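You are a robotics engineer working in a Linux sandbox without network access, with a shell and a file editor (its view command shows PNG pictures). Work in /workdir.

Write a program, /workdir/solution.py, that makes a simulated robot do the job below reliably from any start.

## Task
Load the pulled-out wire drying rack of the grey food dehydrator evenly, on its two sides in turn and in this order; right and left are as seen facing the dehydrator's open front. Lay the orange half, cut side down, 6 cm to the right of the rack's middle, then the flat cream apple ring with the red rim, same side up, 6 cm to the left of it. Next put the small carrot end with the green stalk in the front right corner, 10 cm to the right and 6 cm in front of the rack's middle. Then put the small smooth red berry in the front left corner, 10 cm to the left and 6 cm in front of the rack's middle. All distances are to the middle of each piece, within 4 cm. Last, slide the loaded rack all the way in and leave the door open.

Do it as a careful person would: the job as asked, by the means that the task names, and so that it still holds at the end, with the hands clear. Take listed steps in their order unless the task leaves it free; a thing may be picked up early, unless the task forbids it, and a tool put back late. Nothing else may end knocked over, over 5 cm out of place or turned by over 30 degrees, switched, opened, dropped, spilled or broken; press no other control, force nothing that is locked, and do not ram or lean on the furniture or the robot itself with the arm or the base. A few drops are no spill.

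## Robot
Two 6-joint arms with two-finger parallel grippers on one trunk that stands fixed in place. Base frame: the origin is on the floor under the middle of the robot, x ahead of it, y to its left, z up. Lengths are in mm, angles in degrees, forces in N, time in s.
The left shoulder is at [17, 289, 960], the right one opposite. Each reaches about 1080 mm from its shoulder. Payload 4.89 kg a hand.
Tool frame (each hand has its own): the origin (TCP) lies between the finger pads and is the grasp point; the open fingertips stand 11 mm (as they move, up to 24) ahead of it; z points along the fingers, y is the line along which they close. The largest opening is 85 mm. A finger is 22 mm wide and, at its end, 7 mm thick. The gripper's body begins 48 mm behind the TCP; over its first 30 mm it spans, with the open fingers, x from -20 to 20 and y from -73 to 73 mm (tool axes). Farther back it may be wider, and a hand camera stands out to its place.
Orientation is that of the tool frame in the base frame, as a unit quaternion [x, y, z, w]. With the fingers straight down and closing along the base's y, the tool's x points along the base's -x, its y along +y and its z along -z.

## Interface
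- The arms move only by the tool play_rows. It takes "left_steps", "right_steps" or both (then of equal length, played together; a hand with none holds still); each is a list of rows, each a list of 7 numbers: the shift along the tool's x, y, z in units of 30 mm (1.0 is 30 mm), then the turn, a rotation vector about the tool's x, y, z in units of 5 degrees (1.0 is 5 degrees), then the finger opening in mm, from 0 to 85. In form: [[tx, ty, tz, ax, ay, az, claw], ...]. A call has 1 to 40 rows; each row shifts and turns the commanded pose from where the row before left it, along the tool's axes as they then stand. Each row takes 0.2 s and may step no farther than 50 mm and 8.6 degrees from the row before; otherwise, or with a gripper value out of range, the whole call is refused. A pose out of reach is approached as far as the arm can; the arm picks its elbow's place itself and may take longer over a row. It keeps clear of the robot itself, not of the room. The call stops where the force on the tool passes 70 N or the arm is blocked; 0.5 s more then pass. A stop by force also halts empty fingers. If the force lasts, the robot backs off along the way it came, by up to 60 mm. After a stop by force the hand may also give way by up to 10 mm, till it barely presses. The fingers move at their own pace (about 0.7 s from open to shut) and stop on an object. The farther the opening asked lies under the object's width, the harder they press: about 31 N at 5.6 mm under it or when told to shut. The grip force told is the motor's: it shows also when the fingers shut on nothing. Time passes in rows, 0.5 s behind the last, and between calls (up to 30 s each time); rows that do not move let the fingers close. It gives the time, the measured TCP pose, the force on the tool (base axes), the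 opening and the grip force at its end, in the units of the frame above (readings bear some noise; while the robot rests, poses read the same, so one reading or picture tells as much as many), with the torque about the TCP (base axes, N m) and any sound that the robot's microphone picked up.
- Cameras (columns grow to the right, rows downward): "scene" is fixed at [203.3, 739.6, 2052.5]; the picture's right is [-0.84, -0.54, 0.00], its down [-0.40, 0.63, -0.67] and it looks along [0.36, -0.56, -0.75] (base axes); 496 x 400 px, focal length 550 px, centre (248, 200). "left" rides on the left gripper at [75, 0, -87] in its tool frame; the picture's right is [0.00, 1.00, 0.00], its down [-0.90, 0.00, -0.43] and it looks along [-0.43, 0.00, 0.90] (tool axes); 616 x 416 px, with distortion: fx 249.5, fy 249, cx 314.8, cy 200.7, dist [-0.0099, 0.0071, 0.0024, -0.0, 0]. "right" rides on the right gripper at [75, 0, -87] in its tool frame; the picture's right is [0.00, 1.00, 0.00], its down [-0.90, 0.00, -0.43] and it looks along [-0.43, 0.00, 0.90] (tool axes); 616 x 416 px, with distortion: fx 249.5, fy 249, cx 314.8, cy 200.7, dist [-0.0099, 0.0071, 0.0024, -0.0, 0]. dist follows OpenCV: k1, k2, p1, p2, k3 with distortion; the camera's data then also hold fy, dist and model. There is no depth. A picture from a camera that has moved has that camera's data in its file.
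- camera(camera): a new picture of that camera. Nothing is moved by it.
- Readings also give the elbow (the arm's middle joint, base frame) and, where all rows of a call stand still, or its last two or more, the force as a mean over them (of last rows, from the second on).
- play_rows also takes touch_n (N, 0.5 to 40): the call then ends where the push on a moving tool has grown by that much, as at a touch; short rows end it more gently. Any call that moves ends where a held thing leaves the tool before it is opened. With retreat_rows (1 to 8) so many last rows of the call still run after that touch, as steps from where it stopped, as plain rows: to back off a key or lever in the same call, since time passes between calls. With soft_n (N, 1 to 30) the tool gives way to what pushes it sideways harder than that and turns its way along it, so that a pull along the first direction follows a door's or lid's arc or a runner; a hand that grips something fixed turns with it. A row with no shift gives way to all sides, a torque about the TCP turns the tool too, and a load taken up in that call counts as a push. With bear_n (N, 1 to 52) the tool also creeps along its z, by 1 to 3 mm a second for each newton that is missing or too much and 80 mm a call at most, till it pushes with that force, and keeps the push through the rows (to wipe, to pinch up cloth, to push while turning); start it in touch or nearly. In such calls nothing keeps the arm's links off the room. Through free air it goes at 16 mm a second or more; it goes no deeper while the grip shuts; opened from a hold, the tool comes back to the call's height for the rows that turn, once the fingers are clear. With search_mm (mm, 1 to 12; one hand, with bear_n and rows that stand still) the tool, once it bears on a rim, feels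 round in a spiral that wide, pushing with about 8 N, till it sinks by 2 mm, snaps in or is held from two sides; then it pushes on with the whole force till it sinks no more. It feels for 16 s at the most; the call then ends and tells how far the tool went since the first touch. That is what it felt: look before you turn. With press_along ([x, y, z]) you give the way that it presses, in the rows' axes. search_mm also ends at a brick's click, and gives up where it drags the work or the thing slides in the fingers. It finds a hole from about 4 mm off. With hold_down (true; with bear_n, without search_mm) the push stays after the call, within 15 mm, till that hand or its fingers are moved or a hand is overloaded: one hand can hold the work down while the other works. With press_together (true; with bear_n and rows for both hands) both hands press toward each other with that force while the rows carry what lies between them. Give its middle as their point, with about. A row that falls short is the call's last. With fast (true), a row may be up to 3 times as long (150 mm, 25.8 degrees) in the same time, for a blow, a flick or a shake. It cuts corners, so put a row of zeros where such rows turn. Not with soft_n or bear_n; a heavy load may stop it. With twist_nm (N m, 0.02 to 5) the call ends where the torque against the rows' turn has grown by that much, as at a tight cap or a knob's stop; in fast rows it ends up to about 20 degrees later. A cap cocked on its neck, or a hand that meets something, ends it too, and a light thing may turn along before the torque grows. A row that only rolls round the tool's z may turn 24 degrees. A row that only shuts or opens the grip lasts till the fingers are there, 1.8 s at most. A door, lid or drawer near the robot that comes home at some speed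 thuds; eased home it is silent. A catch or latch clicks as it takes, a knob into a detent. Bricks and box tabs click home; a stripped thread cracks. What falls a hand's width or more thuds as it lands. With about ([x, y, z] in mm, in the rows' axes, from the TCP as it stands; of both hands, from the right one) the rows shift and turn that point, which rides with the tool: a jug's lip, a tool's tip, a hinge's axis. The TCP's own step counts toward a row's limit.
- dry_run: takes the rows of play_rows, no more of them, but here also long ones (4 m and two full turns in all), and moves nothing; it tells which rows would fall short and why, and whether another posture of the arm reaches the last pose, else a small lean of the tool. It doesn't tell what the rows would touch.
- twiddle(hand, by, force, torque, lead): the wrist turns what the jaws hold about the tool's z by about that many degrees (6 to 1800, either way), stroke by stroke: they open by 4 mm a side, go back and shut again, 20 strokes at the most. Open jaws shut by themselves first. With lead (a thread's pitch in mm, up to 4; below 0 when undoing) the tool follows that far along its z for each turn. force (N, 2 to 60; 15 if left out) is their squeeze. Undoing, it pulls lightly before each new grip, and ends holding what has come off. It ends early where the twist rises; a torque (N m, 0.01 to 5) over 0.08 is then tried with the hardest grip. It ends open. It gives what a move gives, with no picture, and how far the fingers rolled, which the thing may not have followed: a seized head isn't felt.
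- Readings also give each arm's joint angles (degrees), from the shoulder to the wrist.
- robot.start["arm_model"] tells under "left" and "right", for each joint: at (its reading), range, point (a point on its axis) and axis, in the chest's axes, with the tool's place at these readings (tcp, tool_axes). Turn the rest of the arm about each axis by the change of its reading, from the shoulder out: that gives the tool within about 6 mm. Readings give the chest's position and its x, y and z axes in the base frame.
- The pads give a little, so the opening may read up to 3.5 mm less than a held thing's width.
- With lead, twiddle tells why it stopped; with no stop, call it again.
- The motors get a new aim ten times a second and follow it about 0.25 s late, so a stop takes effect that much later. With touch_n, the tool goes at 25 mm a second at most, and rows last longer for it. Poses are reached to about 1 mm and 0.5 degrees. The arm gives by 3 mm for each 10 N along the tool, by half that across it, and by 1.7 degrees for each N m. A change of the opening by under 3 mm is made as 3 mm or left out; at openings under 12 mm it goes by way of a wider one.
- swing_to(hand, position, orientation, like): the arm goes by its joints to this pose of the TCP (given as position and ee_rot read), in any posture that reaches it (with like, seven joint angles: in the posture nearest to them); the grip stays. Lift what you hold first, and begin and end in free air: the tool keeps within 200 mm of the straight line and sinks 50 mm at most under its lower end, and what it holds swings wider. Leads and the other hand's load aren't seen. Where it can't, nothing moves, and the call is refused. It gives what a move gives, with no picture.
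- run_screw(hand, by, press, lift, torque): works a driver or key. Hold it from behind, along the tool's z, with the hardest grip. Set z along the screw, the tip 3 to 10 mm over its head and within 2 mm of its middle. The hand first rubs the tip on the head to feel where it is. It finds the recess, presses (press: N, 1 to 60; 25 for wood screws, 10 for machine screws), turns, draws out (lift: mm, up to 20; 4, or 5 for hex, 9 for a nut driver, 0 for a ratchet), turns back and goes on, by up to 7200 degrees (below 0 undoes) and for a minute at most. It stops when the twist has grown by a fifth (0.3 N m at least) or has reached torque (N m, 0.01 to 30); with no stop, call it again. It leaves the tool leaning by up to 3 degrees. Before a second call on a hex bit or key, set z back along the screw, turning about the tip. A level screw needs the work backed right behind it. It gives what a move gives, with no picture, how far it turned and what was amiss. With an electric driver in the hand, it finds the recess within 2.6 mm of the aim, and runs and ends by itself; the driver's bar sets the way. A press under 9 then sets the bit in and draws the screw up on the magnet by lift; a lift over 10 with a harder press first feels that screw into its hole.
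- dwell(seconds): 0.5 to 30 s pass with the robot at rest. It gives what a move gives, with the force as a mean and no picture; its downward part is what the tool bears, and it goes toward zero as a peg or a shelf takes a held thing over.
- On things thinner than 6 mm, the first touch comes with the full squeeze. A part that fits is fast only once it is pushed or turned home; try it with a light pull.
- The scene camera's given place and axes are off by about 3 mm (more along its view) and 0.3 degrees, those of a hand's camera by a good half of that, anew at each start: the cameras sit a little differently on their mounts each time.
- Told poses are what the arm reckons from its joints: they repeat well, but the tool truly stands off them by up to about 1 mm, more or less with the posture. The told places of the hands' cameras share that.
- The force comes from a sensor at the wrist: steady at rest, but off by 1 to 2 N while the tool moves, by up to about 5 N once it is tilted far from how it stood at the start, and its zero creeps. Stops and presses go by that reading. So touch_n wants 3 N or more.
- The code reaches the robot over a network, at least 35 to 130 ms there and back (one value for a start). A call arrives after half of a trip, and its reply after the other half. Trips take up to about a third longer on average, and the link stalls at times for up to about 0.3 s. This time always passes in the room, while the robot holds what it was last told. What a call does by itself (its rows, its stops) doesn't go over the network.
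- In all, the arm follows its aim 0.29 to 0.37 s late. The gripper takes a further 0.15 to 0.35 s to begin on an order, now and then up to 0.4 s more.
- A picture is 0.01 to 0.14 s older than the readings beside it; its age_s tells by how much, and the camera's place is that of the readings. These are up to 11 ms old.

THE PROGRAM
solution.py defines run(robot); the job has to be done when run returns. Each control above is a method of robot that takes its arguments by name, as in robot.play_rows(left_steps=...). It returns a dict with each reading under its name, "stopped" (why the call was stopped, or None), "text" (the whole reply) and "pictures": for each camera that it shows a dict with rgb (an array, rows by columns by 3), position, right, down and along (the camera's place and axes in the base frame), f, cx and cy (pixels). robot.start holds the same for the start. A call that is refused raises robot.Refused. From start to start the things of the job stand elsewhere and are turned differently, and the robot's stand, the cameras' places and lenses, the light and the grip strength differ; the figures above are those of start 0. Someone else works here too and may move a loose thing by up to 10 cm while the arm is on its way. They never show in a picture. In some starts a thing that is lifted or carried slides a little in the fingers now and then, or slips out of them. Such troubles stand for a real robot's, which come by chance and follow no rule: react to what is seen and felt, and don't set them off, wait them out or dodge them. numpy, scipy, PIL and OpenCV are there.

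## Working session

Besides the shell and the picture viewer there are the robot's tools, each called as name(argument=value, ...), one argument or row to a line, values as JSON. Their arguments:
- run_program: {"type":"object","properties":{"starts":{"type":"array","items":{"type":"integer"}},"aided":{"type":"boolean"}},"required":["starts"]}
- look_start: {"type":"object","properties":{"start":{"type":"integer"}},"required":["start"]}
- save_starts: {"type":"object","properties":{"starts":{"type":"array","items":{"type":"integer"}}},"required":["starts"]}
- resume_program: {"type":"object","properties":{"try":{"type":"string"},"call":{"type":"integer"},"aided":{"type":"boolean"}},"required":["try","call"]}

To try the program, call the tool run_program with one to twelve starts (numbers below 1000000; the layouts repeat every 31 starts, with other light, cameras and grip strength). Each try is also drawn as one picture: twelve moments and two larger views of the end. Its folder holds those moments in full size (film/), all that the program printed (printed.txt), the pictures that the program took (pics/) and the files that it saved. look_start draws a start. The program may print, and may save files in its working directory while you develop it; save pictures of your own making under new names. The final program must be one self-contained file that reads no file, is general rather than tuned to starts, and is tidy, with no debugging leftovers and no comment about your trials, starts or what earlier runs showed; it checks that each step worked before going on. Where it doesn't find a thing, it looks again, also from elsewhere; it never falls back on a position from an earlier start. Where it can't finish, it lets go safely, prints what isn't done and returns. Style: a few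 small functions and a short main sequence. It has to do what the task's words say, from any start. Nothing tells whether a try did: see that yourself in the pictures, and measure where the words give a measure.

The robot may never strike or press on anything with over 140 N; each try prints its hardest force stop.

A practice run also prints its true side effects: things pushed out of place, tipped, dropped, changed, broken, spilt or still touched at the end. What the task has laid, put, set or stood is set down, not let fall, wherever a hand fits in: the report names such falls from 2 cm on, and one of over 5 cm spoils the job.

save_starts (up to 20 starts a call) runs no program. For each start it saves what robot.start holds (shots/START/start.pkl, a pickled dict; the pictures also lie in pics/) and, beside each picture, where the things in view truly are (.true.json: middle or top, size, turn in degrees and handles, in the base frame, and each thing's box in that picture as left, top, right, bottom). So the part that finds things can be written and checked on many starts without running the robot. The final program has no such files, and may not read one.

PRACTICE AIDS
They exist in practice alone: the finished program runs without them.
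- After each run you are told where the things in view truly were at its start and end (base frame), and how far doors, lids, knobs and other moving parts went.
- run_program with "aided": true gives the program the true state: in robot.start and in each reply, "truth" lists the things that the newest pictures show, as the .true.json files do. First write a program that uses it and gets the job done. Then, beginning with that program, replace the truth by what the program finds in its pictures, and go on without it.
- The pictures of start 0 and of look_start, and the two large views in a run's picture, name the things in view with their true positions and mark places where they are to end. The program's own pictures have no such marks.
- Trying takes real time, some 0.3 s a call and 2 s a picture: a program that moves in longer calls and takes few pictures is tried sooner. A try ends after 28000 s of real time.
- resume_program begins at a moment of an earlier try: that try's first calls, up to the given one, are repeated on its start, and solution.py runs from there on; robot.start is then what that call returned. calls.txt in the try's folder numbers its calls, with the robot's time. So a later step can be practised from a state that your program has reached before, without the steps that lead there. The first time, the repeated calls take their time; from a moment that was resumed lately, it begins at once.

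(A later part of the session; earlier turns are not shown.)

```bash
cd /workdir/dev; ls; cat build.sh; wc -l p*.py; cat p0_head.py p1_geom.py p2_cell.py
```

```text
build.sh
common.py
crop.py
data.py
deep.py
dent.py
explore_lib.py
lg.py
lib.py
mont.py
p0_head.py
p1_geom.py
p2_cell.py
p3_plan.py
p4_see.py
p4a_site.py
p5_steps.py
r_food.py
rect.py
routes.py
squash.py
t1.py
t2.py
t3.py
t4.py
t5.py
t_cal.py
t_col.py
t_fine.py
t_food.py
t_hand.py
t_site.py
t_sl.py
t_thr.py
table.py
v_berry.py
v_case.py
v_food.py
v_site.py
x_aided.py
x_aided0.py
x_dev.py
x_exp.py
x_grip.py
x_log.py
x_min.py
x_steps1.py
#!/bin/bash
cd /workdir/dev
if [ "$1" = final ]; then cat p0_head.py p1_geom.py p2_cell.py p3_plan.py p4_see.py p5_steps.py > ../solution.py
else cat p0_head.py p1_geom.py p2_cell.py p3_plan.py p4_see.py p5_steps.py x_log.py x_dev.py $2 > ../solution.py; fi
python -c "import ast;ast.parse(open('/workdir/solution.py').read())"; wc -l ../solution.py
   41 p0_head.py
  145 p1_geom.py
  112 p2_cell.py
  153 p3_plan.py
  150 p4_see.py
   87 p4a_site.py
  194 p5_steps.py
  882 total
"""Load the dehydrator's pulled-out rack with four pieces of food and slide it in.

Places are given in the work frame: its origin is on the floor under the middle of the pulled-out
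rack, x points into the dehydrator, y to the left and z up. A pose is (x, y, z, yaw, lean, tilt);
with all angles 0 the fingers point down and close along y, and tilt swings them forward.
"""
from collections import namedtuple
from contextlib import suppress
from functools import partial
from itertools import combinations, product

import cv2
import numpy as np
from scipy.ndimage import map_coordinates
from scipy.spatial.transform import Rotation

COUNTER, RACK = 914.0, 1026.0
SURFACES = {COUNTER: ((-155, -395), (450, 1100)), RACK: ((-100, -145), (180, 145))}      # least and most x, y
LOOKOUTS = np.array([(50, -270, COUNTER), (-30, 0, RACK), (30, 430, COUNTER), (-40, 190, COUNTER), (250, -270, COUNTER), (0, 800, COUNTER)])
HANDLE_FACE, HANDLE_TOP, RACK_TRAVEL = -102.0, 1035.0, 170.0
HOVER, ATTEMPTS = 90.0, 12
SIDES = {"left": 1, "right": -1}
DOWN, UP = np.diag([-1.0, 1.0, -1.0]), np.array([0.0, 0.0, 1.0])

CAMERA, SIGHT = np.array([75.0, 0.0, -87.0]), np.array([-0.34, 0.0, 0.94])   # in the tool frame

# outline: (radius, height) pairs; hue: range of its skin's colour, 0 for red and 1 for yellow;
# opening: of the fingers on the way in; gap: fingertips above the support; stiff: dislike of a tilted grip;
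# closings: range of the openings tried for the grip; squeeze: grip force that is enough (N)
Piece = namedtuple("Piece", "name goal outline hue opening gap stiff closings squeeze")
ORANGE = Piece("orange half", (0, -60), ((36, 0), (34.5, 10), (30, 20), (22, 28.5), (10, 34.6)), (0.5, 1), 85, 1.0, 1.0, (67.4, 58, -3.1), 5.0)
RING = Piece("apple ring", (0, 60), ((33.3, 0), (33.3, 6)), (-1, 0.42), 85, 0.5, 2.0, (67, 58, -0.7), 1.5)
CARROT = Piece("carrot end", (-60, -100), ((14, 0), (13, 14), (4, 20)), (0.25, 0.7), 56, 2.0, 1.0, (28.7, 19, -3.1), 3.0)
BERRY = Piece("berry", (-60, 100), ((6, 0), (12.5, 6), (14.5, 14), (12.5, 22), (6, 27)), (0.25, 0.62), 56, 3.0, 1.0, (30, 23.5, -0.4), 0.8)
PIECES = (ORANGE, RING, CARROT, BERRY)


class Trouble(Exception):
    """A step could not be done."""


# ---------------------------------------------------------------- the arms and the room

def block(x, y, z, yaw=0.0, rounding=0.0):
    """An upright block from its ranges, turned about its middle and grown by `rounding` in plan."""
    return [np.mean(x), np.mean(y), np.ptp(x) / 2, np.ptp(y) / 2, np.radians(yaw), rounding, *z]


RACK_BLOCKS = [block((-92, 180), (-140, 140), (1020, RACK)), block((HANDLE_FACE, -84), (-41, 41), (1022, HANDLE_TOP))]
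KITCHEN = [
    block((-148, 480), (-390, 3000), (0, COUNTER)),
    block((465, 900), (-3000, 3000), (0, 2500)),                    # wall
    block((150, 480), (-420, 3000), (1450, 2500)),                  # wall cabinets
    block((53, 480), (-1300, -402), (0, 2500)),                     # pantry
    block((22, 60), (-830, -720), (950, 1140)),                     # its knobs
    block((-160, 480), (-2300, -1300), (0, 2500)),                  # fridge
    block((50, 362), (-161, -141), (COUNTER, 1230)),                # dehydrator: right wall,
    block((50, 362), (141, 161), (COUNTER, 1230)),                  # left wall,
    block((50, 362), (-161, 161), (1158, 1230)),                    # head,
    block((76, 362), (-161, 161), (1090, 1230)),                    # top rack,
    block((66, 86), (-41, 41), (1092, 1106)),                       # its handle
    block((50, 362), (-161, 161), (COUNTER, 1020)),                 # and lower part
    block((24, 52), (-127, -93), (1178, 1214)),                     # its dial
    block((-257, 65), (211, 233), (COUNTER, 1170), yaw=-25),        # its door, which swings at a touch
    block((-220, -220), (304, 304), (1026, 1062), rounding=20),     # the door's knob
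    block((250, 480), (235, 300), (COUNTER, 1050), rounding=55),    # things kept at the back
    block((195, 215), (600, 600), (COUNTER, 1060), rounding=105),   # egg cooker
    block((82, 130), (555, 650), (COUNTER, 1005)),                  # its handle and button
    block((70, 480), (790, 1400), (COUNTER, 1080)),                 # things farther along
]


def radius(piece):
    return max(piece.outline)[0]


def height(piece):
    return piece.outline[-1][1]


def unit(vectors):
    return vectors / np.linalg.norm(vectors, axis=-1, keepdims=True)


def dot(a, b):
    return np.sum(a * b, axis=-1)


def wrap(degrees):
    return (degrees + 180) % 360 - 180


def yaw_matrix(degrees):
    return Rotation.from_euler("z", degrees, degrees=True).as_matrix()


def tool_axes(poses):
    turns = Rotation.from_euler("ZXY", poses[..., 3:].reshape(-1, 3) * [1, 1, -1], degrees=True)
    return turns.as_matrix().reshape(*poses.shape[:-1], 3, 3) @ DOWN


def shifted(pose, by):
    return pose + np.concatenate([by, np.zeros_like(by)], axis=-1)


def tip_reach(opening):
    """How far the fingertips stand ahead of the TCP; they advance as the fingers close."""
    return 11 + 0.94 * (np.sqrt(57.15 ** 2 - (opening / 2 - 4.9) ** 2) - 43)


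def hand_balls(opening):
    """Balls (x, y, z, radius) in the tool frame that cover the hand; the first four are the pads."""
    half, tip = opening / 2, tip_reach(opening)
    fingers = [(half + 5, tip - 8, 11), (half + 7, tip - 26, 12), (half + 14, tip - 54, 20), (half / 5 + 44, -84, 20)]
    return np.array([(0, sign * y, z, r) for y, z, r in fingers for sign in (1, -1)]
                    + [(0, 0, -76, 30), (0, 0, -118, 42), (-38, 0, -96, 24), (-38, 0, -116, 22), (83, 0, -99, 24),
                       (56, 0, -118, 12), (0, 0, -155, 43), (0, 0, -195, 46), (0, 0, -250, 47)])


def arm_balls(side, shoulder, facing, poses):
    """Balls over the links from the wrist back, the degrees left to the joints' limits, and the arm's heading."""
    sign, axes = SIDES[side], tool_axes(poses)
    wrist3 = poses[:, :3] - 242 * axes[..., 2]
    out = wrist3 - shoulder
    heading = np.arctan2(out[:, 1], out[:, 0]) + sign * np.arcsin(134 / np.hypot(*out.T[:2]).clip(135))
    ahead = np.stack([np.cos(heading), np.sin(heading), 0 * heading], axis=-1)
    inward = sign * np.cross(ahead, UP)
    link = unit(sign * np.cross(inward, axes[..., 2]))
    wrist2 = wrist3 - 100 * link
    wrist1 = wrist2 - 127 * inward
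    far, high = dot(wrist1 - shoulder, ahead), wrist1[:, 2] - shoulder[2]
    span = np.hypot(far, high)
    rise = np.arctan2(high, far) + np.arccos(((span ** 2 + 425 ** 2 - 392 ** 2) / (850 * span)).clip(-1, 1))
    bend = np.arccos(((span ** 2 - 425 ** 2 - 392 ** 2) / (850 * 392)).clip(-1, 1))
    elbow = shoulder + 425 * (np.cos(rise)[:, None] * ahead + np.sin(rise)[:, None] * UP)
    joints = np.degrees([heading, np.pi / 2 - rise, bend, np.pi / 2 - rise + bend + np.arctan2(link[:, 2], dot(link, ahead)),
                         np.arccos(dot(axes[..., 2], inward)), np.arctan2(dot(axes[..., 1], link), -dot(axes[..., 0], link))]).T
    joints[:, 0] = wrap(joints[:, 0] - facing)
    room = np.minimum(joints - [-168, -93, 8, -64, 15, -173], [168, 110, 160, 271, 165, 173] - joints).min(axis=1)
    capsules = [(wrist2 + 50 * link, wrist2 - 10 * link, 49, 2), (wrist2 - 20 * inward, wrist1, 61, 3),
                (wrist1, elbow, 63, 10), (elbow + 20 * inward, elbow + 140 * inward, 66, 2),
                (elbow + 138 * inward, shoulder + 138 * inward, 68, 6)]
    balls = [np.c_[a + (b - a) * t, np.full(len(poses), r)] for a, b, r, n in capsules for t in np.linspace(0, 1, n)]
    return np.stack(balls, axis=1), room - (span - 817).clip(0), np.degrees(heading)


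def block_gaps(balls, blocks):
    """Distance from each ball to each block, negative where they overlap."""
    x, y, z, size = np.moveaxis(balls.astype(np.float32), -1, 0)[..., None]
    mid_x, mid_y, half_x, half_y, yaw, rounding, low, top = np.array(blocks, np.float32).T

    def outside(a, b):
        return np.sqrt(a.clip(0) ** 2 + b.clip(0) ** 2) + np.maximum(a, b).clip(None, 0)

    x, y = x - mid_x, y - mid_y
    plan = outside(abs(x * np.cos(yaw) + y * np.sin(yaw)) - half_x, abs(y * np.cos(yaw) - x * np.sin(yaw)) - half_y)
    return outside(plan - rounding, np.maximum(low - z, z - top)) - size


def ball_gaps(balls, others):
    """Least distance between two sets of balls."""
    a, b = balls.astype(np.float32)[..., :, None, :], others.astype(np.float32)[..., None, :, :]
    apart = np.sqrt(sum((a[..., i] - b[..., i]) ** 2 for i in range(3)))
    return (apart - a[..., 3] - b[..., 3]).min(axis=(-1, -2))


def hidden(spot, eyes, margin):
    """Whether the line from a spot to each eye comes within a margin of anything in the kitchen."""
    line = spot + (eyes - spot)[..., None, :] * np.linspace(0, 1, 50)[:, None]
    return block_gaps(np.concatenate([line, np.full_like(line[..., :1], margin)], axis=-1), KITCHEN).min(axis=(-1, -2)) < 0


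def risk(clearance):
    """Cost of passing something closely: 1 at a touch, fading within a few centimetres."""
    return np.exp(-clearance.clip(0) / 10) - clearance.clip(None, 0) / 10


def between(waypoints, step):
    """Poses along straight lines through the waypoints, at most `step` mm and step / 5 degrees apart."""
    poses = [waypoints[0]]
    for a, b in zip(waypoints, waypoints[1:]):
        count = int(max(np.linalg.norm((b - a)[:3]), 5 * abs(b - a)[3:].sum()) / step) + 1
        poses += list(np.linspace(a, b, count + 1)[1:])
    return np.array(poses)


class Cell:
    """The robot and what is known of its surroundings."""

    def __init__(self, robot):
        self.robot, self.reading = robot, robot.start
        self.site = np.zeros(3)                     # x, y and yaw of the work frame in the base frame
        self.grip = dict.fromkeys(SIDES, 85.0)      # opening asked of each hand
        self.load = []                              # balls in the tool frame round the piece in the hand
        self.places = {}                            # middle of each piece's foot, while it is known
        self.traces = {}                            # where each piece was last seen or held
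        self.tried = []                             # poses at which a piece was to be taken or set down
        self.rack = RACK_BLOCKS
        self.parks = {}                             # the pose at which each arm is out of the way
        self.busy = None                            # the arm that is at work; the other one is parked
        self.random = np.random.default_rng(0)

    def from_base(self, point):
        return (np.asarray(point, float) - [*self.site[:2], 0]) @ yaw_matrix(self.site[2])

    def shoulder(self, side):
        return self.from_base([60, 420 * SIDES[side], self.reading["chest position"][2]])

    def unwound(self, side, poses):
        """The same poses, each yaw within half a turn of the arm's heading, as the last joint has it."""
        flat = poses.reshape(-1, 6)
        heading = arm_balls(side, self.shoulder(side), -self.site[2], flat)[2]
        return np.c_[flat[:, :3], heading + wrap(flat[:, 3] - heading), flat[:, 4:]].reshape(poses.shape)

    def pose(self, side):
        axes = yaw_matrix(-self.site[2]) @ Rotation.from_quat(self.reading[side + "_ee_rot"]).as_matrix()
        angles = Rotation.from_matrix(axes @ DOWN).as_euler("ZXY", degrees=True) * [1, 1, -1]
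        return self.unwound(side, np.r_[self.from_base(self.reading[side + "_position"]), angles])

    def opening(self, side):
        return self.reading[side + "_opening"]

    def balls(self, side, poses, opening):
        """Balls over the load, the hand and the arm at these poses, and the room left to the joints."""
        hand = np.array([*self.load, *hand_balls(opening)] if side == self.busy else hand_balls(opening))
        middles = poses[:, None, :3] + hand[:, :3] @ tool_axes(poses).transpose(0, 2, 1)
        hand = np.concatenate([middles, np.tile(hand[:, 3:], (len(poses), 1, 1))], axis=-1)
        return hand, *arm_balls(side, self.shoulder(side), -self.site[2], poses)[:2]

    def clearance(self, side, poses, opening=None, support=0.0, target=None, parked=False, skim=1.0):
        """Least gap at each pose between this arm and all else, with the other arm where it is or once `parked`.

        The pads and their load may touch what is no higher than `support`; their gaps to the counter,
        the rack and the food count `skim` times.
        """
        x, y, _ = self.from_base([0, 0, 0])
        blocks = KITCHEN + self.rack + [block((x - 165, x + 165), (y - 555, y + 555), (0, 800), -self.site[2])]
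        blocks += [block((x, x), (y, y), (z, z + height(piece)), rounding=radius(piece))
                   for piece, (x, y, z) in self.places.items() if piece != target]
        blocks += [block((x, x), (y, y), (0, z + 65), rounding=70) for x, y, z in map(self.shoulder, SIDES)]
        flat = poses.reshape(-1, 6)
        hand, arm, room = self.balls(side, flat, opening or self.opening(side))
        moving = np.concatenate([hand, arm], axis=1)
        gaps = block_gaps(moving[:, :-6], blocks)
        tips, tops = gaps[:, :len(self.load) + 4], np.array(blocks)[:, 7]
        tips[..., tops <= HANDLE_TOP] *= skim
        tips[..., tops <= support] = np.inf
        least = np.min([gaps.min(axis=(1, 2)), 3 * room, ball_gaps(hand[:, :-3], arm[:, 6:])], axis=0)
        beside = self.parks.get(other(side)) if parked else self.pose(other(side))
        if beside is not None:
            still = np.concatenate(self.balls(other(side), beside[None], 85)[:2], axis=1)
            least = np.minimum(least, ball_gaps(moving[:, 4:], still[:, 4:]) - 35)
        return least.reshape(poses.shape[:-1])

    def rows(self, side, poses):
        """The rows that lead from each pose to the next, as a call's argument."""
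        axes = tool_axes(poses)
        shifts = np.einsum("nji,nj->ni", axes[:-1], np.diff(poses[:, :3], axis=0)) / 30
        turns = Rotation.from_matrix(axes[:-1].transpose(0, 2, 1) @ axes[1:]).as_rotvec(degrees=True) / 5
        return {side + "_steps": np.c_[shifts, turns, np.full(len(shifts), self.grip[side])].tolist()}

    def can_follow(self, side, waypoints):
        poses = between([self.pose(side), *waypoints], 80)
        return f"{side} hand would fall short" not in self.robot.dry_run(**self.rows(side, poses[:41]))

    def play(self, side, waypoints, step, **options):
        """Move along straight lines through the waypoints, `step` mm a row; tells why it stopped, if it did."""
        poses = between([self.pose(side), *waypoints], step)
        for first in range(0, len(poses) - 1, 40):
            part = poses[first:first + 41]
            self.reading = self.robot.play_rows(**self.rows(side, part), **options)
            if self.reading["stopped"]:
                return self.reading["stopped"]
            miss = self.pose(side) - part[-1]
            if np.linalg.norm(miss[:3]) > 15 or abs(wrap(miss[3:])).max() > 5:
                raise Trouble(f"the {side} arm fell short")
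        return None

    def set_grip(self, side, opening):
        self.grip[side] = float(opening)
        self.reading = self.robot.play_rows(**{side + "_steps": [[0] * 6 + [self.grip[side]]] * 4})

    def grip_force(self, side):
        """The grip force once the fingers have settled."""
        forces = []
        for _ in range(3):
            self.reading = self.robot.dwell(seconds=0.5)
            forces.append(self.reading[side + "_gripper_force"])
        return np.median(forces)

    def picture(self, camera):
        return self.robot.camera(camera=camera)["pictures"][camera]


def other(side):
    return "left" if side == "right" else "right"
```

```bash
cd /workdir/dev; cat p3_plan.py p5_steps.py
```

```text
# ---------------------------------------------------------------- planning

def fall_hazard(cell, poses):
    """How bad it is if food slips out at these poses: worse from high up, near the counter's edge or over other food."""
    x, y, z = np.moveaxis(poses[..., :3], -1, 0)
    over_rack = (abs(x + 25) < 55) & (abs(y) < 105)
    fall = (z - 40 - np.where(over_rack, RACK, COUNTER)).clip(0, 250) / 100
    edge = np.maximum(-70 - x, -320 - y).clip(0) / 15
    food = sum(5 * risk((np.hypot(x - u, y - v) - radius(piece) - 36).clip(0) / 3) for piece, (u, v, _) in cell.places.items())
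    return (0.1 + fall) * (1 + edge + food)


def route_costs(cell, side, corners):
    """The length of each route, weighted by how close it comes to things and by the hazard to carried food."""
    legs = np.diff(corners, axis=-2)
    poses = corners[..., :-1, None, :] + legs[..., None, :] * np.linspace(0.1, 1, 10)[:, None]
    gaps = cell.clearance(side, poses, skim=2)
    toll = 1 + 40 * risk(gaps / 1.5) + (6 * fall_hazard(cell, poses) if cell.load else 0)
    return dot(np.linalg.norm(legs * [1, 1, 1, 4, 4, 4], axis=-1), toll.mean(axis=-1)) + 20000 * risk(gaps.min(axis=(-1, -2)))


def first_guesses(start, goal, rise):
    """Routes with three bends that pass this much above their higher end."""
    for shares, back in product(((0, 0, 0.5, 1, 1), (0, 0.3, 0.3, 0.8, 1)), range(4)):
        route = start + np.outer(shares, goal - start)
        route[1 if rise > 100 else 2:4, 2] = max(start[2], goal[2]) + rise
        route[1:4] += back * np.array([-35, 0, 0, 0, 0, 6 * np.cos(np.radians(start[3]))])
        yield route


def plan_route(cell, side, start, goal):
    """Waypoints from start to goal: a straight line if that is clear, else the best of routes bent by random trials."""
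    straight = cell.clearance(side, between([start, goal], 8))
    ends = min(straight[0], straight[-1])
    if straight[-1] < 0:
        raise Trouble(f"there is no room for the {side} arm")
    if not cell.load and straight.min() > max(min(30, ends - 2), 0) and cell.can_follow(side, [start, goal]):
        return [start, goal]
    trials = np.array([list(first_guesses(start, goal, rise)) for rise in (0, 60, 160, 250)])
    for effort in range(120):
        costs = route_costs(cell, side, trials)
        routes = trials[range(len(trials)), costs.argmin(axis=1)][np.argsort(costs.min(axis=1))]
        if effort % 40 == 39:
            for route in routes:
                if cell.clearance(side, between(route, 8)).min() > min(10, ends - 4) and cell.can_follow(side, route):
                    return route
        noise = cell.random.normal(size=(len(routes), 15, 3, 6)) * (cell.random.random((len(routes), 15, 3, 6)) < 0.3)
        trials = np.repeat(routes[:, None], 16, axis=1)
        trials[:, 1:, 1:4] += noise * [60, 60, 60, 20, 0, 8] * (1 - effort % 40 / 46)
    raise Trouble(f"no clear way for the {side} arm")


def travel(cell, side, goal, lift=0):
    """Go to a pose round whatever is in the way, first straight up by `lift`."""
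    route = plan_route(cell, side, shifted(cell.pose(side), lift * UP), cell.unwound(side, goal))
    stopped = cell.play(side, route, 30 if cell.load else 35)
    if stopped:
        raise Trouble(stopped)


def cheapest(options):
    """From (costs, values, label) triples, the least cost with its value and label."""
    costs, values, label = min(options, key=lambda option: option[0].min())
    return costs.min(), values.reshape(-1, values.shape[-1])[costs.argmin()], label


def plan_parks(cell):
    """For each arm a pose, swung outward, at which it leaves the dehydrator to the other."""
    cell.parks = {}
    swing, reach, level = np.array(list(product(range(40, 91, 10), (330, 400), (1280, 1360)))).T
    for side, sign in SIDES.items():
        shoulder = cell.shoulder(side)
        heading = np.degrees(np.arctan2(-shoulder[1], -shoulder[0])) + sign * swing
        poses = np.c_[shoulder[:2] + reach[:, None] * yaw_matrix(heading)[:, :2, 0], level, heading, np.zeros((len(swing), 2))]
        cell.parks[side] = poses[np.argmin(10 * risk(cell.clearance(side, poses, 85, parked=True) / 2) + abs(swing - 65) / 100)]


def use_arm(cell, side):
    """Park the other arm, unless it already is."""
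    if cell.busy != side:
        travel(cell, other(side), cell.parks[other(side)])
        cell.busy = side


def angle_grid(tilts, yaws):
    """Poses at the origin, one row for each tilt and one column for each yaw."""
    return np.array([[(0.0, 0.0, 0.0, yaw, 0.0, tilt) for yaw in yaws] for tilt in tilts])


def aim_camera(cell, spot, distance, yaw):
    """Bring a hand's camera to look at a spot from about this distance and direction; gives that hand."""
    poses = angle_grid(range(-10, 41, 10), range(yaw - 60, yaw + 61, 15))
    axes = tool_axes(poses)
    poses = shifted(poses, spot - axes @ (CAMERA + distance * SIGHT))
    dislike = 3 * hidden(spot + 30 * UP, poses[..., :3] + axes @ CAMERA, 15) + abs(poses[..., 3] - yaw) / 60 + abs(poses[..., 5] - 10) / 30
    _, pose, side = cheapest(
        (10 * risk(cell.clearance(side, poses, parked=True) / 2) + dislike + abs(cell.shoulder(side)[1] - spot[1]) / 1000, poses, side)
        for side in SIDES)
    use_arm(cell, side)
    travel(cell, side, pose)
    return side


def grip_pose(piece, place, like):
    """The tool's pose, turned like the given one, when it holds a piece that stands at `place`."""
    axes = tool_axes(like)
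    slope = axes[..., 2:, 0]                        # tilted pads touch with their lowest corner
    tips = place + UP * (piece.gap + 11 * abs(slope)) + 7 * (4 * slope).clip(-1, 1) * unit(axes[..., 0] * [1, 1, 0])
    return shifted(like, tips - axes[..., 2] * tip_reach(2 * radius(piece)) - like[..., :3])


def backed_off(pose, distance):
    """A grip pose raised a little and drawn back along the fingers."""
    return shifted(pose, 14 * UP - distance * tool_axes(pose)[..., 2])


def grip_costs(cell, side, piece, poses, support):
    """How bad it is to come in along the fingers to each of these grip poses, or to try one again."""
    way_in = np.stack([poses] + [backed_off(poses, distance) for distance in (0, 30, 60, HOVER)])
    gaps = cell.clearance(side, way_in, piece.opening, support, piece, parked=True).min(axis=0)
    again = sum(np.exp(-dot(poses - tried, poses - tried) / 600) for tried in cell.tried)
    return 10 * risk(gaps) + 100 * (gaps < 0) + 1.5 * again


def put_options(cell, side, piece, tilts, spot):
    """For each tilt, poses that set a piece down at a spot or a little farther out, and their costs."""
    like, shift = angle_grid(tilts, range(-180, 180, 10)), np.clip(spot[0] + 60, 0, 12)
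    poses = cell.unwound(side, np.hstack([grip_pose(piece, spot - [back, 0, 0], like) for back in (0, shift)]))
    return poses, grip_costs(cell, side, piece, poses, spot[2]) + np.repeat([0, 0.6], like.shape[1])


def plan_grip(cell, piece):
    """The hand and its pose for taking a piece, chosen so that it can also be set down on the rack."""
    place, tilts, options = cell.places[piece], range(-65, 66, 5), []
    for side in SIDES:
        poses = cell.unwound(side, grip_pose(piece, place, angle_grid(tilts, range(-180, 180, 5))))
        puts, put_costs = put_options(cell, side, piece, tilts, np.r_[piece.goal, RACK])
        carry = (put_costs[:, None] + abs(puts[:, None, :, 3] - poses[:, :, None, 3]) / 150).min(axis=2)
        dislike = piece.stiff * (poses[..., 5] / 30) ** 2 + abs(poses[..., 3] - cell.pose(side)[3]) / 600
        options.append((grip_costs(cell, side, piece, poses, place[2]) + carry + dislike + 0.3 * (side != cell.busy), poses, side))
    cost, pose, side = cheapest(options)
    if cost > 100:
        raise Trouble("no hand can get at it")
    return side, pose


def plan_put(cell, piece, spot):
    """The working hand's pose for setting its piece down, at the tilt at which it was taken."""
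    now = cell.pose(cell.busy)
    poses, costs = put_options(cell, cell.busy, piece, [now[5]], spot)
    return poses[0, np.argmin(costs + abs(poses[..., 3] - now[3]) / 150)]


# ---------------------------------------------------------------- the steps

def find_dehydrator(cell):
    """Place the work frame roughly from all cameras, then exactly from close in front; else look from elsewhere."""
    for yaw in (0, 20, -20):
        views = [View(cell.picture(camera)) for camera in ("scene", *SIDES)]
        contrast, cell.site = fit_site(views, slate, CASING_AND_DOOR, sites_facing_robot(), (20, 14, 10, 7, 5, 4))
        if contrast < 0.25:
            for side in SIDES:
                cell.play(side, [cell.pose(side) + [0, 0, 40, 0, 0, 15]], 20)
            continue
        plan_parks(cell)
        view = View(cell.picture(aim_camera(cell, np.array([0, 0, RACK]), 480, yaw)))
        near = cell.site + list(product(range(-40, 41, 5), range(-40, 41, 5), range(-6, 7, 2)))
        contrast, cell.site = fit_site([view], darkness, FRONT, near, (8, 6, 4, 2, 1.5, 1.5))
        if contrast > 0.4:
            return
    raise Trouble("the dehydrator was not found")


def look(cell, side):
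    """Take a picture with a hand's camera and note where the pieces in it lie; gives those pieces."""
    seen = find_pieces(View(cell.picture(side), cell.site))
    cell.places.update(seen)
    cell.traces.update(seen)
    return seen


def search(cell, piece):
    """Unless its place is known, look for a piece near its last trace, then everywhere, then from other directions."""
    trace = cell.traces.get(piece, 4 * np.r_[piece.goal, 0])
    for yaw, spot in product((0, 40, -40), sorted(LOOKOUTS, key=lambda spot: np.linalg.norm((spot - trace)[:2]))):
        if piece in cell.places:
            return
        with suppress(Trouble):
            look(cell, aim_camera(cell, spot, 480, yaw))
    if piece not in cell.places:
        raise Trouble(f"the {piece.name} was not found")


def find_food(cell):
    for piece in (RING, BERRY, ORANGE, CARROT):
        search(cell, piece)


def move(cell, waypoints, step, **options):
    """A short straight move of the working hand that must not be stopped."""
    stopped = cell.play(cell.busy, waypoints, step, **options)
    if stopped:
        raise Trouble(stopped)


def reach_for(cell, piece):
    """Bring open fingers round a piece, looking at it again on each stage of the way in; gives their pose."""
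    side, pose = plan_grip(cell, piece)
    cell.tried.append(pose)
    use_arm(cell, side)
    cell.set_grip(side, piece.opening)
    planned = cell.places[piece]
    travel(cell, side, backed_off(pose, HOVER))
    for distance in (35, 0):
        del cell.places[piece]
        place = look(cell, side).get(piece)
        if place is None or np.linalg.norm(place - planned) > 15:
            raise Trouble("it is not where it was")
        pose = grip_pose(piece, place, pose)
        if grip_costs(cell, side, piece, pose[None], place[2]) > 100:
            raise Trouble("there is no room round it")
        move(cell, [backed_off(pose, 35), backed_off(pose, distance)], 10, touch_n=5)
    rise = piece.gap + (tip_reach(2 * radius(piece)) - tip_reach(piece.opening)) * np.cos(np.radians(pose[5]))
    move(cell, [pose], 3, touch_n=4)
    if cell.play(side, [shifted(pose, -(rise + 7) * UP)], 1, touch_n=4):
        pose[2] = cell.pose(side)[2] + rise
    move(cell, [pose], 5)
    return pose


def take(cell, piece):
    """Grip a piece just hard enough, since soft food dents."""
    pose, side = reach_for(cell, piece), cell.busy
    foot = cell.places.pop(piece)
    for opening in np.arange(*piece.closings):
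        if cell.grip[side] - opening < 3:           # the fingers make small steps only from a wider opening
            cell.set_grip(side, opening + 3.5)
        cell.set_grip(side, opening)
        if cell.grip_force(side) >= piece.squeeze:
            rim = foot + 12 * UP + (radius(piece) - 12) * yaw_matrix(range(0, 360, 60))[:, :, 0]
            cell.load = [(*middle, 12) for middle in (rim - pose[:3]) @ tool_axes(pose)]
            return
    raise Trouble("the fingers missed it")


def put(cell, piece, spot):
    """Carry the held piece to a spot, lower it till it rests there, let go and look at it."""
    side, pose = cell.busy, plan_put(cell, piece, spot)
    cell.tried.append(pose)
    travel(cell, side, shifted(pose, 28 * UP), lift=25)
    stopped = cell.play(side, [shifted(pose, 10 * UP)], 5, touch_n=4) or cell.play(side, [shifted(pose, -10 * UP)], 1.5, touch_n=3)
    if not stopped or "left the tool" in stopped or cell.pose(side)[2] > pose[2] + 18:
        raise Trouble("it did not come to rest in the fingers")
    cell.set_grip(side, piece.opening)
    cell.load, cell.traces[piece] = [], spot
    move(cell, [backed_off(pose, 0), backed_off(pose, HOVER)], 12)
    look(cell, side)


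def withdraw(cell, piece):
    """After a mishap, open the hand if it is empty, and draw it back from anything near."""
    side = cell.busy
    if cell.load and cell.grip_force(side) < 0.3:
        cell.load, cell.tried, cell.traces[piece] = [], [], cell.pose(side)[:3]
    if not cell.load:
        cell.set_grip(side, piece.opening)
    poses = np.array([backed_off(cell.pose(side), distance) for distance in range(0, 91, 15)])
    with suppress(Trouble):
        cell.play(side, poses[:np.argmax(cell.clearance(side, poses).clip(None, 30)) + 1], 12, touch_n=10)


def let_go(cell, piece):
    """Set a piece that is still held back where it came from, or else on whatever is below it."""
    with suppress(Trouble):
        put(cell, piece, cell.traces[piece])
    if cell.load:
        cell.play(cell.busy, [shifted(cell.pose(cell.busy), -350 * UP)], 3, touch_n=4)
        cell.load = []
        withdraw(cell, piece)


def in_place(cell, piece):
    return piece in cell.places and np.linalg.norm(cell.places[piece] - [*piece.goal, RACK]) < 25


def load(cell, piece, laid=False):
    """Lay a piece in its place on the rack, starting over whenever a step goes wrong or the piece falls."""
    for _ in range(ATTEMPTS):
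        if not cell.load:
            search(cell, piece)
        if laid and in_place(cell, piece):
            return
        try:
            if not cell.load:
                take(cell, piece)
            put(cell, piece, np.r_[piece.goal, RACK])
            laid = True
        except (Trouble, cell.robot.Refused) as trouble:
            print(f"Trying the {piece.name} again: {trouble}")
            withdraw(cell, piece)
            laid = False
    if cell.load:
        let_go(cell, piece)
    raise Trouble(f"the {piece.name} is not in its place")


def check_rack(cell):
    """Look at the loaded rack afresh, and put right what has left its place."""
    cell.places.clear()
    look(cell, aim_camera(cell, np.array([-30.0, 0.0, RACK]), 330, 0))
    for piece in PIECES:
        load(cell, piece, laid=True)


def slide_in(cell):
    """Push the rack home by its handle with shut fingers, and draw the hand back."""
    poses = angle_grid((55, 60, 65), (-10, 0, 10))
    poses = shifted(poses, [HANDLE_FACE, 0, HANDLE_TOP - 6] - tool_axes(poses) @ [-6, 0, tip_reach(0)])
    ahead, cell.rack, places, cell.places = np.array([1.0, 0.0, 0.0]), [], cell.places, {}
    stroke = np.stack([shifted(poses, distance * ahead) for distance in np.linspace(-50, RACK_TRAVEL, 6)])
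    dislike = abs(poses[..., 3]) / 20 + abs(poses[..., 5] - 60) / 10
    _, pose, side = cheapest((10 * risk(cell.clearance(side, stroke, 1, parked=True).min(axis=0)) + dislike + 0.5 * (side != cell.busy), poses, side)
                             for side in SIDES)
    cell.rack, cell.places = RACK_BLOCKS, places
    use_arm(cell, side)
    cell.set_grip(side, 0)
    travel(cell, side, shifted(pose, -50 * ahead))
    move(cell, [shifted(pose, -20 * ahead)], 10, touch_n=5)
    cell.play(side, [shifted(pose, (RACK_TRAVEL - 25) * ahead)], 3, touch_n=40)
    stopped = cell.play(side, [shifted(pose, (RACK_TRAVEL + 20) * ahead)], 1, touch_n=12)
    travelled = cell.pose(side)[0] - pose[0]
    move(cell, [shifted(pose, 40 * ahead), shifted(pose, -50 * ahead + 50 * UP)], 20)
    if not stopped or travelled < RACK_TRAVEL - 14:
        raise Trouble("the rack is not all the way in")


def run(robot):
    cell = Cell(robot)
    steps = {"find the dehydrator": find_dehydrator, "find the food": find_food,
             **{f"lay the {piece.name}": partial(load, piece=piece) for piece in PIECES},
             "check the loaded rack": check_rack, "slide the rack in": slide_in}
    for done, step in enumerate(steps.values()):
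        try:
            step(cell)
        except (Trouble, robot.Refused) as trouble:
            print(f"Stopped: {trouble}. Not done: {', '.join(list(steps)[done:])}.")
            return
```

```bash
cd /workdir/dev; cat p4_see.py; cat x_log.py x_dev.py; cat lg.py lib.py
```

```text
# ---------------------------------------------------------------- seeing

class View:
    """A picture, with its camera placed in the work frame of a given site."""

    def __init__(self, picture, site=np.zeros(3)):
        self.rgb = picture["rgb"].astype(np.float32)
        self.eye = (picture["position"] - site * [1, 1, 0]) @ yaw_matrix(site[2])
        self.axes = np.array([picture["right"], picture["down"], picture["along"]]) @ yaw_matrix(site[2])
        self.lens = np.array([[picture["f"], 0, picture["cx"]], [0, picture.get("fy", picture["f"]), picture["cy"]], [0, 0, 1.0]])
        self.distortion = np.array(picture.get("dist", np.zeros(5)), float)

    def colours(self, blur):
        """Log of red, green and blue, less that of the picture's whitest parts."""
        colours = np.log(cv2.GaussianBlur(self.rgb, (0, 0), blur) + 12)
        least = colours.min(axis=-1)
        return np.moveaxis(colours - np.median(colours[least >= np.percentile(least, 90)], axis=0), -1, 0)

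    def sample(self, image, points):
        """Values of a one-channel image where these points appear; NaN for points out of view."""
        k1, k2, p1, p2, k3 = self.distortion
        x, y, z = np.moveaxis((points - self.eye) @ self.axes.T, -1, 0)
        z = np.where(z > 0.3 * np.hypot(x, y), z, np.nan)
        x, y = x / z, y / z
        r2 = x * x + y * y
        gain = 1 + r2 * (k1 + r2 * (k2 + r2 * k3)) + 2 * (p1 * y + p2 * x)
        column = self.lens[0, 0] * (x * gain + p2 * r2) + self.lens[0, 2]
        row = self.lens[1, 1] * (y * gain + p1 * r2) + self.lens[1, 2]
        return map_coordinates(image, np.nan_to_num([row, column], nan=-1), order=1, cval=np.nan)

    def contrast(self, image, points, outward):
        """How much greater the image is just inside an outline than just outside it."""
        return np.nan_to_num(self.sample(image, points - outward) - self.sample(image, points + outward)).clip(-1, 1).mean(axis=-1)

    def ground(self, mask, height):
        """Where the rays of the masked pixels come down to a height."""
        pixels = np.argwhere(mask)[:, None, ::-1].astype(float)
        if not len(pixels):
            return np.empty((0, 3))
        rays = np.c_[cv2.undistortPoints(pixels, self.lens, self.distortion)[:, 0], np.ones(len(pixels))] @ self.axes
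        rays = rays[(rays[:, 2] < -0.2) & (height < self.eye[2])]
        return self.eye + rays * (height - self.eye[2]) / rays[:, 2:]


def ramp(values, low, high):
    return ((values - low) / (high - low)).clip(0, 1)


def slate(red, green, blue):
    """1 where a colour is dark and not brown, as the dehydrator's is."""
    return ramp((red + green + blue) / 3, -0.25, -0.55) * ramp(red - blue, 0.1, -0.02)


def darkness(red, green, blue):
    return -red


def edges(*lines):
    """Points along lines given as (one end, other end, way to the lighter side), and those ways."""
    return np.array([(point, way) for a, b, way in lines for point in np.linspace(a, b, 10)[1:-1]], float).transpose(1, 0, 2)


CORNERS = np.array(list(product((56, 359), (-157, 158), (920, 1229))))
CASING_AND_DOOR = edges(
    *[(a, b, np.sign(a + b - CORNERS[0] - CORNERS[-1])) for a, b in combinations(CORNERS, 2) if sum(a != b) == 1],
    *[((40, 163, z), (-220, 284, z), (0, 0, 0.4 * way)) for z, way in ((1164, 1), (1144, -1), (939, 1), (921, -1))],
    *[((x, y, 930), (x, y, 1155), (-0.36 * way, 0.17 * way, 0)) for x, y, way in ((-238, 292, 1), (-223, 285, -1), (34, 165, 1))])
FRONT = edges(
    ((52, -29, 1206), (52, 29, 1206), (0, 0, 1)), ((52, -29, 1183.5), (52, 29, 1183.5), (0, 0, -1)),        # display
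    ((52, 29, 1184), (52, 29, 1206), (0, 1, 0)), ((52, -29, 1184), (52, -29, 1206), (0, -1, 0)),
    ((-92, -39, 1034), (-92, 39, 1034), (1, 0, 0)), ((-103, -39, 1022), (-103, 39, 1022), (-1, 0, 0)),      # handle
    ((-92, 39, 1034), (-103, 39, 1026), (0, 1, 0)), ((-92, -39, 1034), (-103, -39, 1026), (0, -1, 0)),
    ((150, 155, 1229), (340, 155, 1229), (0, 1, 0)), ((150, -155, 1229), (340, -155, 1229), (0, -1, 0)))    # top


def fit_site(views, shading, outline, sites, reaches):
    """The contrast along an outline at the best of these sites, refined in ever smaller steps, and that site."""
    random = np.random.default_rng(0)
    for reach in reaches:
        images, scores = [shading(*view.colours(0.6 + reach / 10)) for view in views], []
        for part in np.array_split(sites, len(sites) // 4000 + 1):
            points, ways = outline[:, None] @ yaw_matrix(part[:, 2:]).transpose(0, 2, 1)
            points += part[:, None] * [1, 1, 0]
            scores += list(sum(view.contrast(image, points, reach * ways) for view, image in zip(views, images)))
        best = sites[np.argsort(scores)[:-61:-1]]
        sites = np.concatenate([best, np.repeat(best, 100, axis=0) + random.normal(size=(6000, 3)) * reach * [0.6, 0.6, 0.16]])
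    return max(scores), best[0]


def sites_facing_robot():
    """Sites all round the robot's front at which the dehydrator is turned toward it."""
    bearing, distance, turn = np.array(list(product(np.arange(-80, 80.1, 1.25), range(600, 1301, 20), range(-40, 41, 10)))).T
    middle = distance[:, None] * yaw_matrix(bearing[:, None])[:, :2, 0]
    return np.c_[middle - CORNERS[:, 0].mean() * yaw_matrix((bearing + turn)[:, None])[:, :2, 0], bearing + turn]


def silhouette(piece, feet, eye):
    """Points round a piece's outline as it is seen when it stands at each of these places, and the ways outward."""
    sight, turn = (feet + UP * height(piece) / 2 - eye)[:, None], np.linspace(0, 2 * np.pi, 24, endpoint=False)[:, None]
    side = unit(np.cross(sight, UP) + 1e-6)
    outward = unit(np.cos(turn) * side + np.sin(turn) * unit(np.cross(side, sight)) - radius(piece) * sight / dot(sight, sight)[..., None])
    level, (radii, heights) = outward * [1, 1, 0], np.array(piece.outline).T
    widest = np.argmax(np.linalg.norm(level, axis=-1, keepdims=True) * radii + outward[..., 2:] * heights, axis=-1)[..., None]
    return feet[:, None] + radii[widest] * unit(level) + heights[widest] * UP, outward


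def looks_like(view, colours, piece, foot):
    """Whether the colours at a place are those of a piece: the hue of its skin, and a green stalk or none."""
    points, outward = silhouette(piece, foot[None], view.eye)
    skin = np.array([np.nanmedian(view.sample(image, points - 3.5 * outward)) for image in colours])
    hue = (skin[1] - skin[2]) / (skin[0] - skin[2])
    red, green, blue = colours
    within = points + (points.mean(axis=1) - points) * np.linspace(0.15, 1, 8)[:, None, None]
    stalk = np.nanpercentile(view.sample(np.minimum(green - (red + blue) / 2, skin[0] - red), within), 97)
    return piece.hue[0] < hue < piece.hue[1] and {CARROT: stalk > 0.12, BERRY: stalk < 0.08}.get(piece, True)


def matches(view, colours, piece, level):
    """Places on the counter or on the rack where a piece fits the picture, each with the contrast along its outline."""
    redness = ramp(colours[0] - (colours[1] + colours[2]) / 2, 0.25, 0.55)

    def fit(feet):
        points, outward = silhouette(piece, feet, view.eye)
        return view.contrast(redness, points, outward * np.maximum(3, np.linalg.norm(points - view.eye, axis=-1, keepdims=True) / 150))

    feet = np.unique(np.round(view.ground(redness > 0.4, level + height(piece) / 2)[:, :2] / 3) * 3, axis=0)
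    feet = feet[((feet > SURFACES[level][0]) & (feet < SURFACES[level][1])).all(axis=1)]
    feet = np.c_[feet, np.full(len(feet), level)]
    scores = fit(feet)
    while scores.max(initial=0) > 0.4:
        near = feet[scores.argmax()] + np.array(list(product(range(-4, 5), range(-4, 5), [0])))
        fits = fit(near)
        foot = np.r_[np.average(near[:, :2], axis=0, weights=np.exp(fits / 0.02)), level]
        scores[np.linalg.norm(feet - foot, axis=1) < radius(piece)] = 0
        if fits.max() > 0.68 and looks_like(view, colours, piece, foot) and not hidden(foot + 12 * UP, view.eye, 3):
            yield fits.max(), piece, foot


def find_pieces(view):
    """The place of each piece that a picture shows; the best match claims its patch of the picture."""
    colours, found = view.colours(0.5), {}
    options = [match for piece in PIECES for level in SURFACES for match in matches(view, colours, piece, level)]
    for _, piece, foot in sorted(options, key=lambda match: -match[0]):
        sight = unit(foot + UP * height(piece) / 2 - view.eye)
        if piece not in found and all(np.linalg.norm(np.cross(place + UP * height(rival) / 2 - view.eye, sight)) > 0.9 * radius(rival)
                                      for rival, place in found.items()):
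            found[piece] = foot
    return found




# ================= development only
import pickle,time
np.set_printoptions(suppress=True,precision=1,linewidth=200)
NAMES=dict(zip(PIECES,['orange half','apple ring','carrot end','frozen strawberry']))
_n=[0]; _true={}
def _picture(self,camera):
    r=self.robot.camera(camera=camera); _n[0]+=1; p=r['pictures'][camera]
    import inspect; tag='/'.join(f.function for f in inspect.stack()[1:5])
    pickle.dump(dict(pic=p,truth=r.get('truth'),site=self.site.copy(),true_site=_true.get('site'),reading={k:v for k,v in self.reading.items() if k not in('pictures','truth')},cam=camera,tag=tag,load=self.load,places={k.name:v for k,v in self.places.items()}),open(f'p{_n[0]:03d}.pkl','wb'))
    p['truth']=r.get('truth'); print(f'       picture {_n[0]} {camera} {tag}')
    return p
Cell.picture=_picture
def _logged(f):
    def g(self,side,*a,**k):
        out=f(self,side,*a,**k); r=self.reading
        import inspect; who=[x.function for x in inspect.stack()[1:3]]
        print(f"{r['t']:6.1f} cpu{time.process_time():4.0f} {f.__name__[:4]} {who[1][:8]}/{who[0][:6]}",side[0],self.pose(side),'F',r[side+'_wrist_force'],'grip',self.grip[side],r[side+'_opening'],r[side+'_gripper_force'],(r['stopped'] or '').replace('the force on the tool changed by as much as was asked; the commanded pose now lies on the row\'s line, as far along as the tool got','TOUCH'),*[l for l in r['text'].split('\n') if 'sound' in l or 'heard' in l])
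        return out
    return g
Cell.play=_logged(Cell.play); Cell.set_grip=_logged(Cell.set_grip); Cell.grip_force=_logged(Cell.grip_force)
_can=Cell.can_follow
def can_follow(self,side,waypoints):
    ok=_can(self,side,waypoints)
    if not ok: print('Dry',self.robot.dry_run(**self.rows(side,between([self.pose(side),*waypoints],80)[:41]))['text'][-130:],waypoints[-1])
    return ok
Cell.can_follow=can_follow
_find=find_pieces
def find_pieces(view):
    out=_find(view); print('          seen',*[f'{p.name}{v}' for p,v in out.items()]); return out
_fit=fit_site
def fit_site(*a):
    out=_fit(*a); print('Site %.2f'%out[0],out[1]); return out
_run=run
def run(robot):
    import io,contextlib
    buf=io.StringIO()
    try:
        with contextlib.redirect_stdout(buf): _run(robot)
    finally:
        open('log.txt','w').write(buf.getvalue())
        print('\n'.join(l[:150] for l in buf.getvalue().split('\n') if l[:1].isalpha()))
import sys,re
f=f'/workdir/runs/{sys.argv[1]}/log.txt'; t0=float(sys.argv[2]) if len(sys.argv)>2 else 0; t1=float(sys.argv[3]) if len(sys.argv)>3 else 1e9
t=0; acc=[]
def flush():
    if acc: print('        close',' '.join(acc)); acc.clear()
for l in open(f):
    l=l.rstrip(); m=re.match(r' *([\d.]+) cpu',l)
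    if m: t=float(m[1])
    if not t0<=t<=t1 or 'picture' in l: continue
    g=re.search(r'grip ([\d.]+) ([\d.]+) ([\d.]+) ?(.*)',l)
    if ' grip ' in l[:22]: acc.append(f'{float(g[1]):.1f}>{g[2]}/{g[3]}'); continue
    if 'set_' in l:
        if 'left the' in l: acc.append('!')
        continue
    flush()
    if m:
        p=re.search(r'play (\S+) ([lr]) \[(.*?)\] F \[(.*?)\]',l)
        print(f"{t:6.1f} {p[1][:11]:11} {p[2]}",*[int(round(float(v))) for v in p[3].split()],'F',p[4].replace(',',''),'g',g[2],g[3],re.sub(r'stopped in row (\d+) \(\w+ hand\):',r'#\1',g[4])[:40])
    else: print(re.sub(r' +',' ',l).replace(' 914. ','').replace(' 1026. ',' R')[:170])
flush()
import sys,pickle,glob
exec(''.join(open(f'/workdir/dev/{f}').read() for f in ['p0_head.py','p1_geom.py','p2_cell.py','p3_plan.py','p4_see.py','p5_steps.py']))
np.set_printoptions(suppress=True,precision=1,linewidth=200)
def cell_from(f):
    d=pickle.load(open(f,'rb'))
    class R:
        start=d['reading']; Refused=KeyError
        def dry_run(**k): return {}
    c=Cell(R); c.site=d['site']; plan_parks(c); return c,d
```

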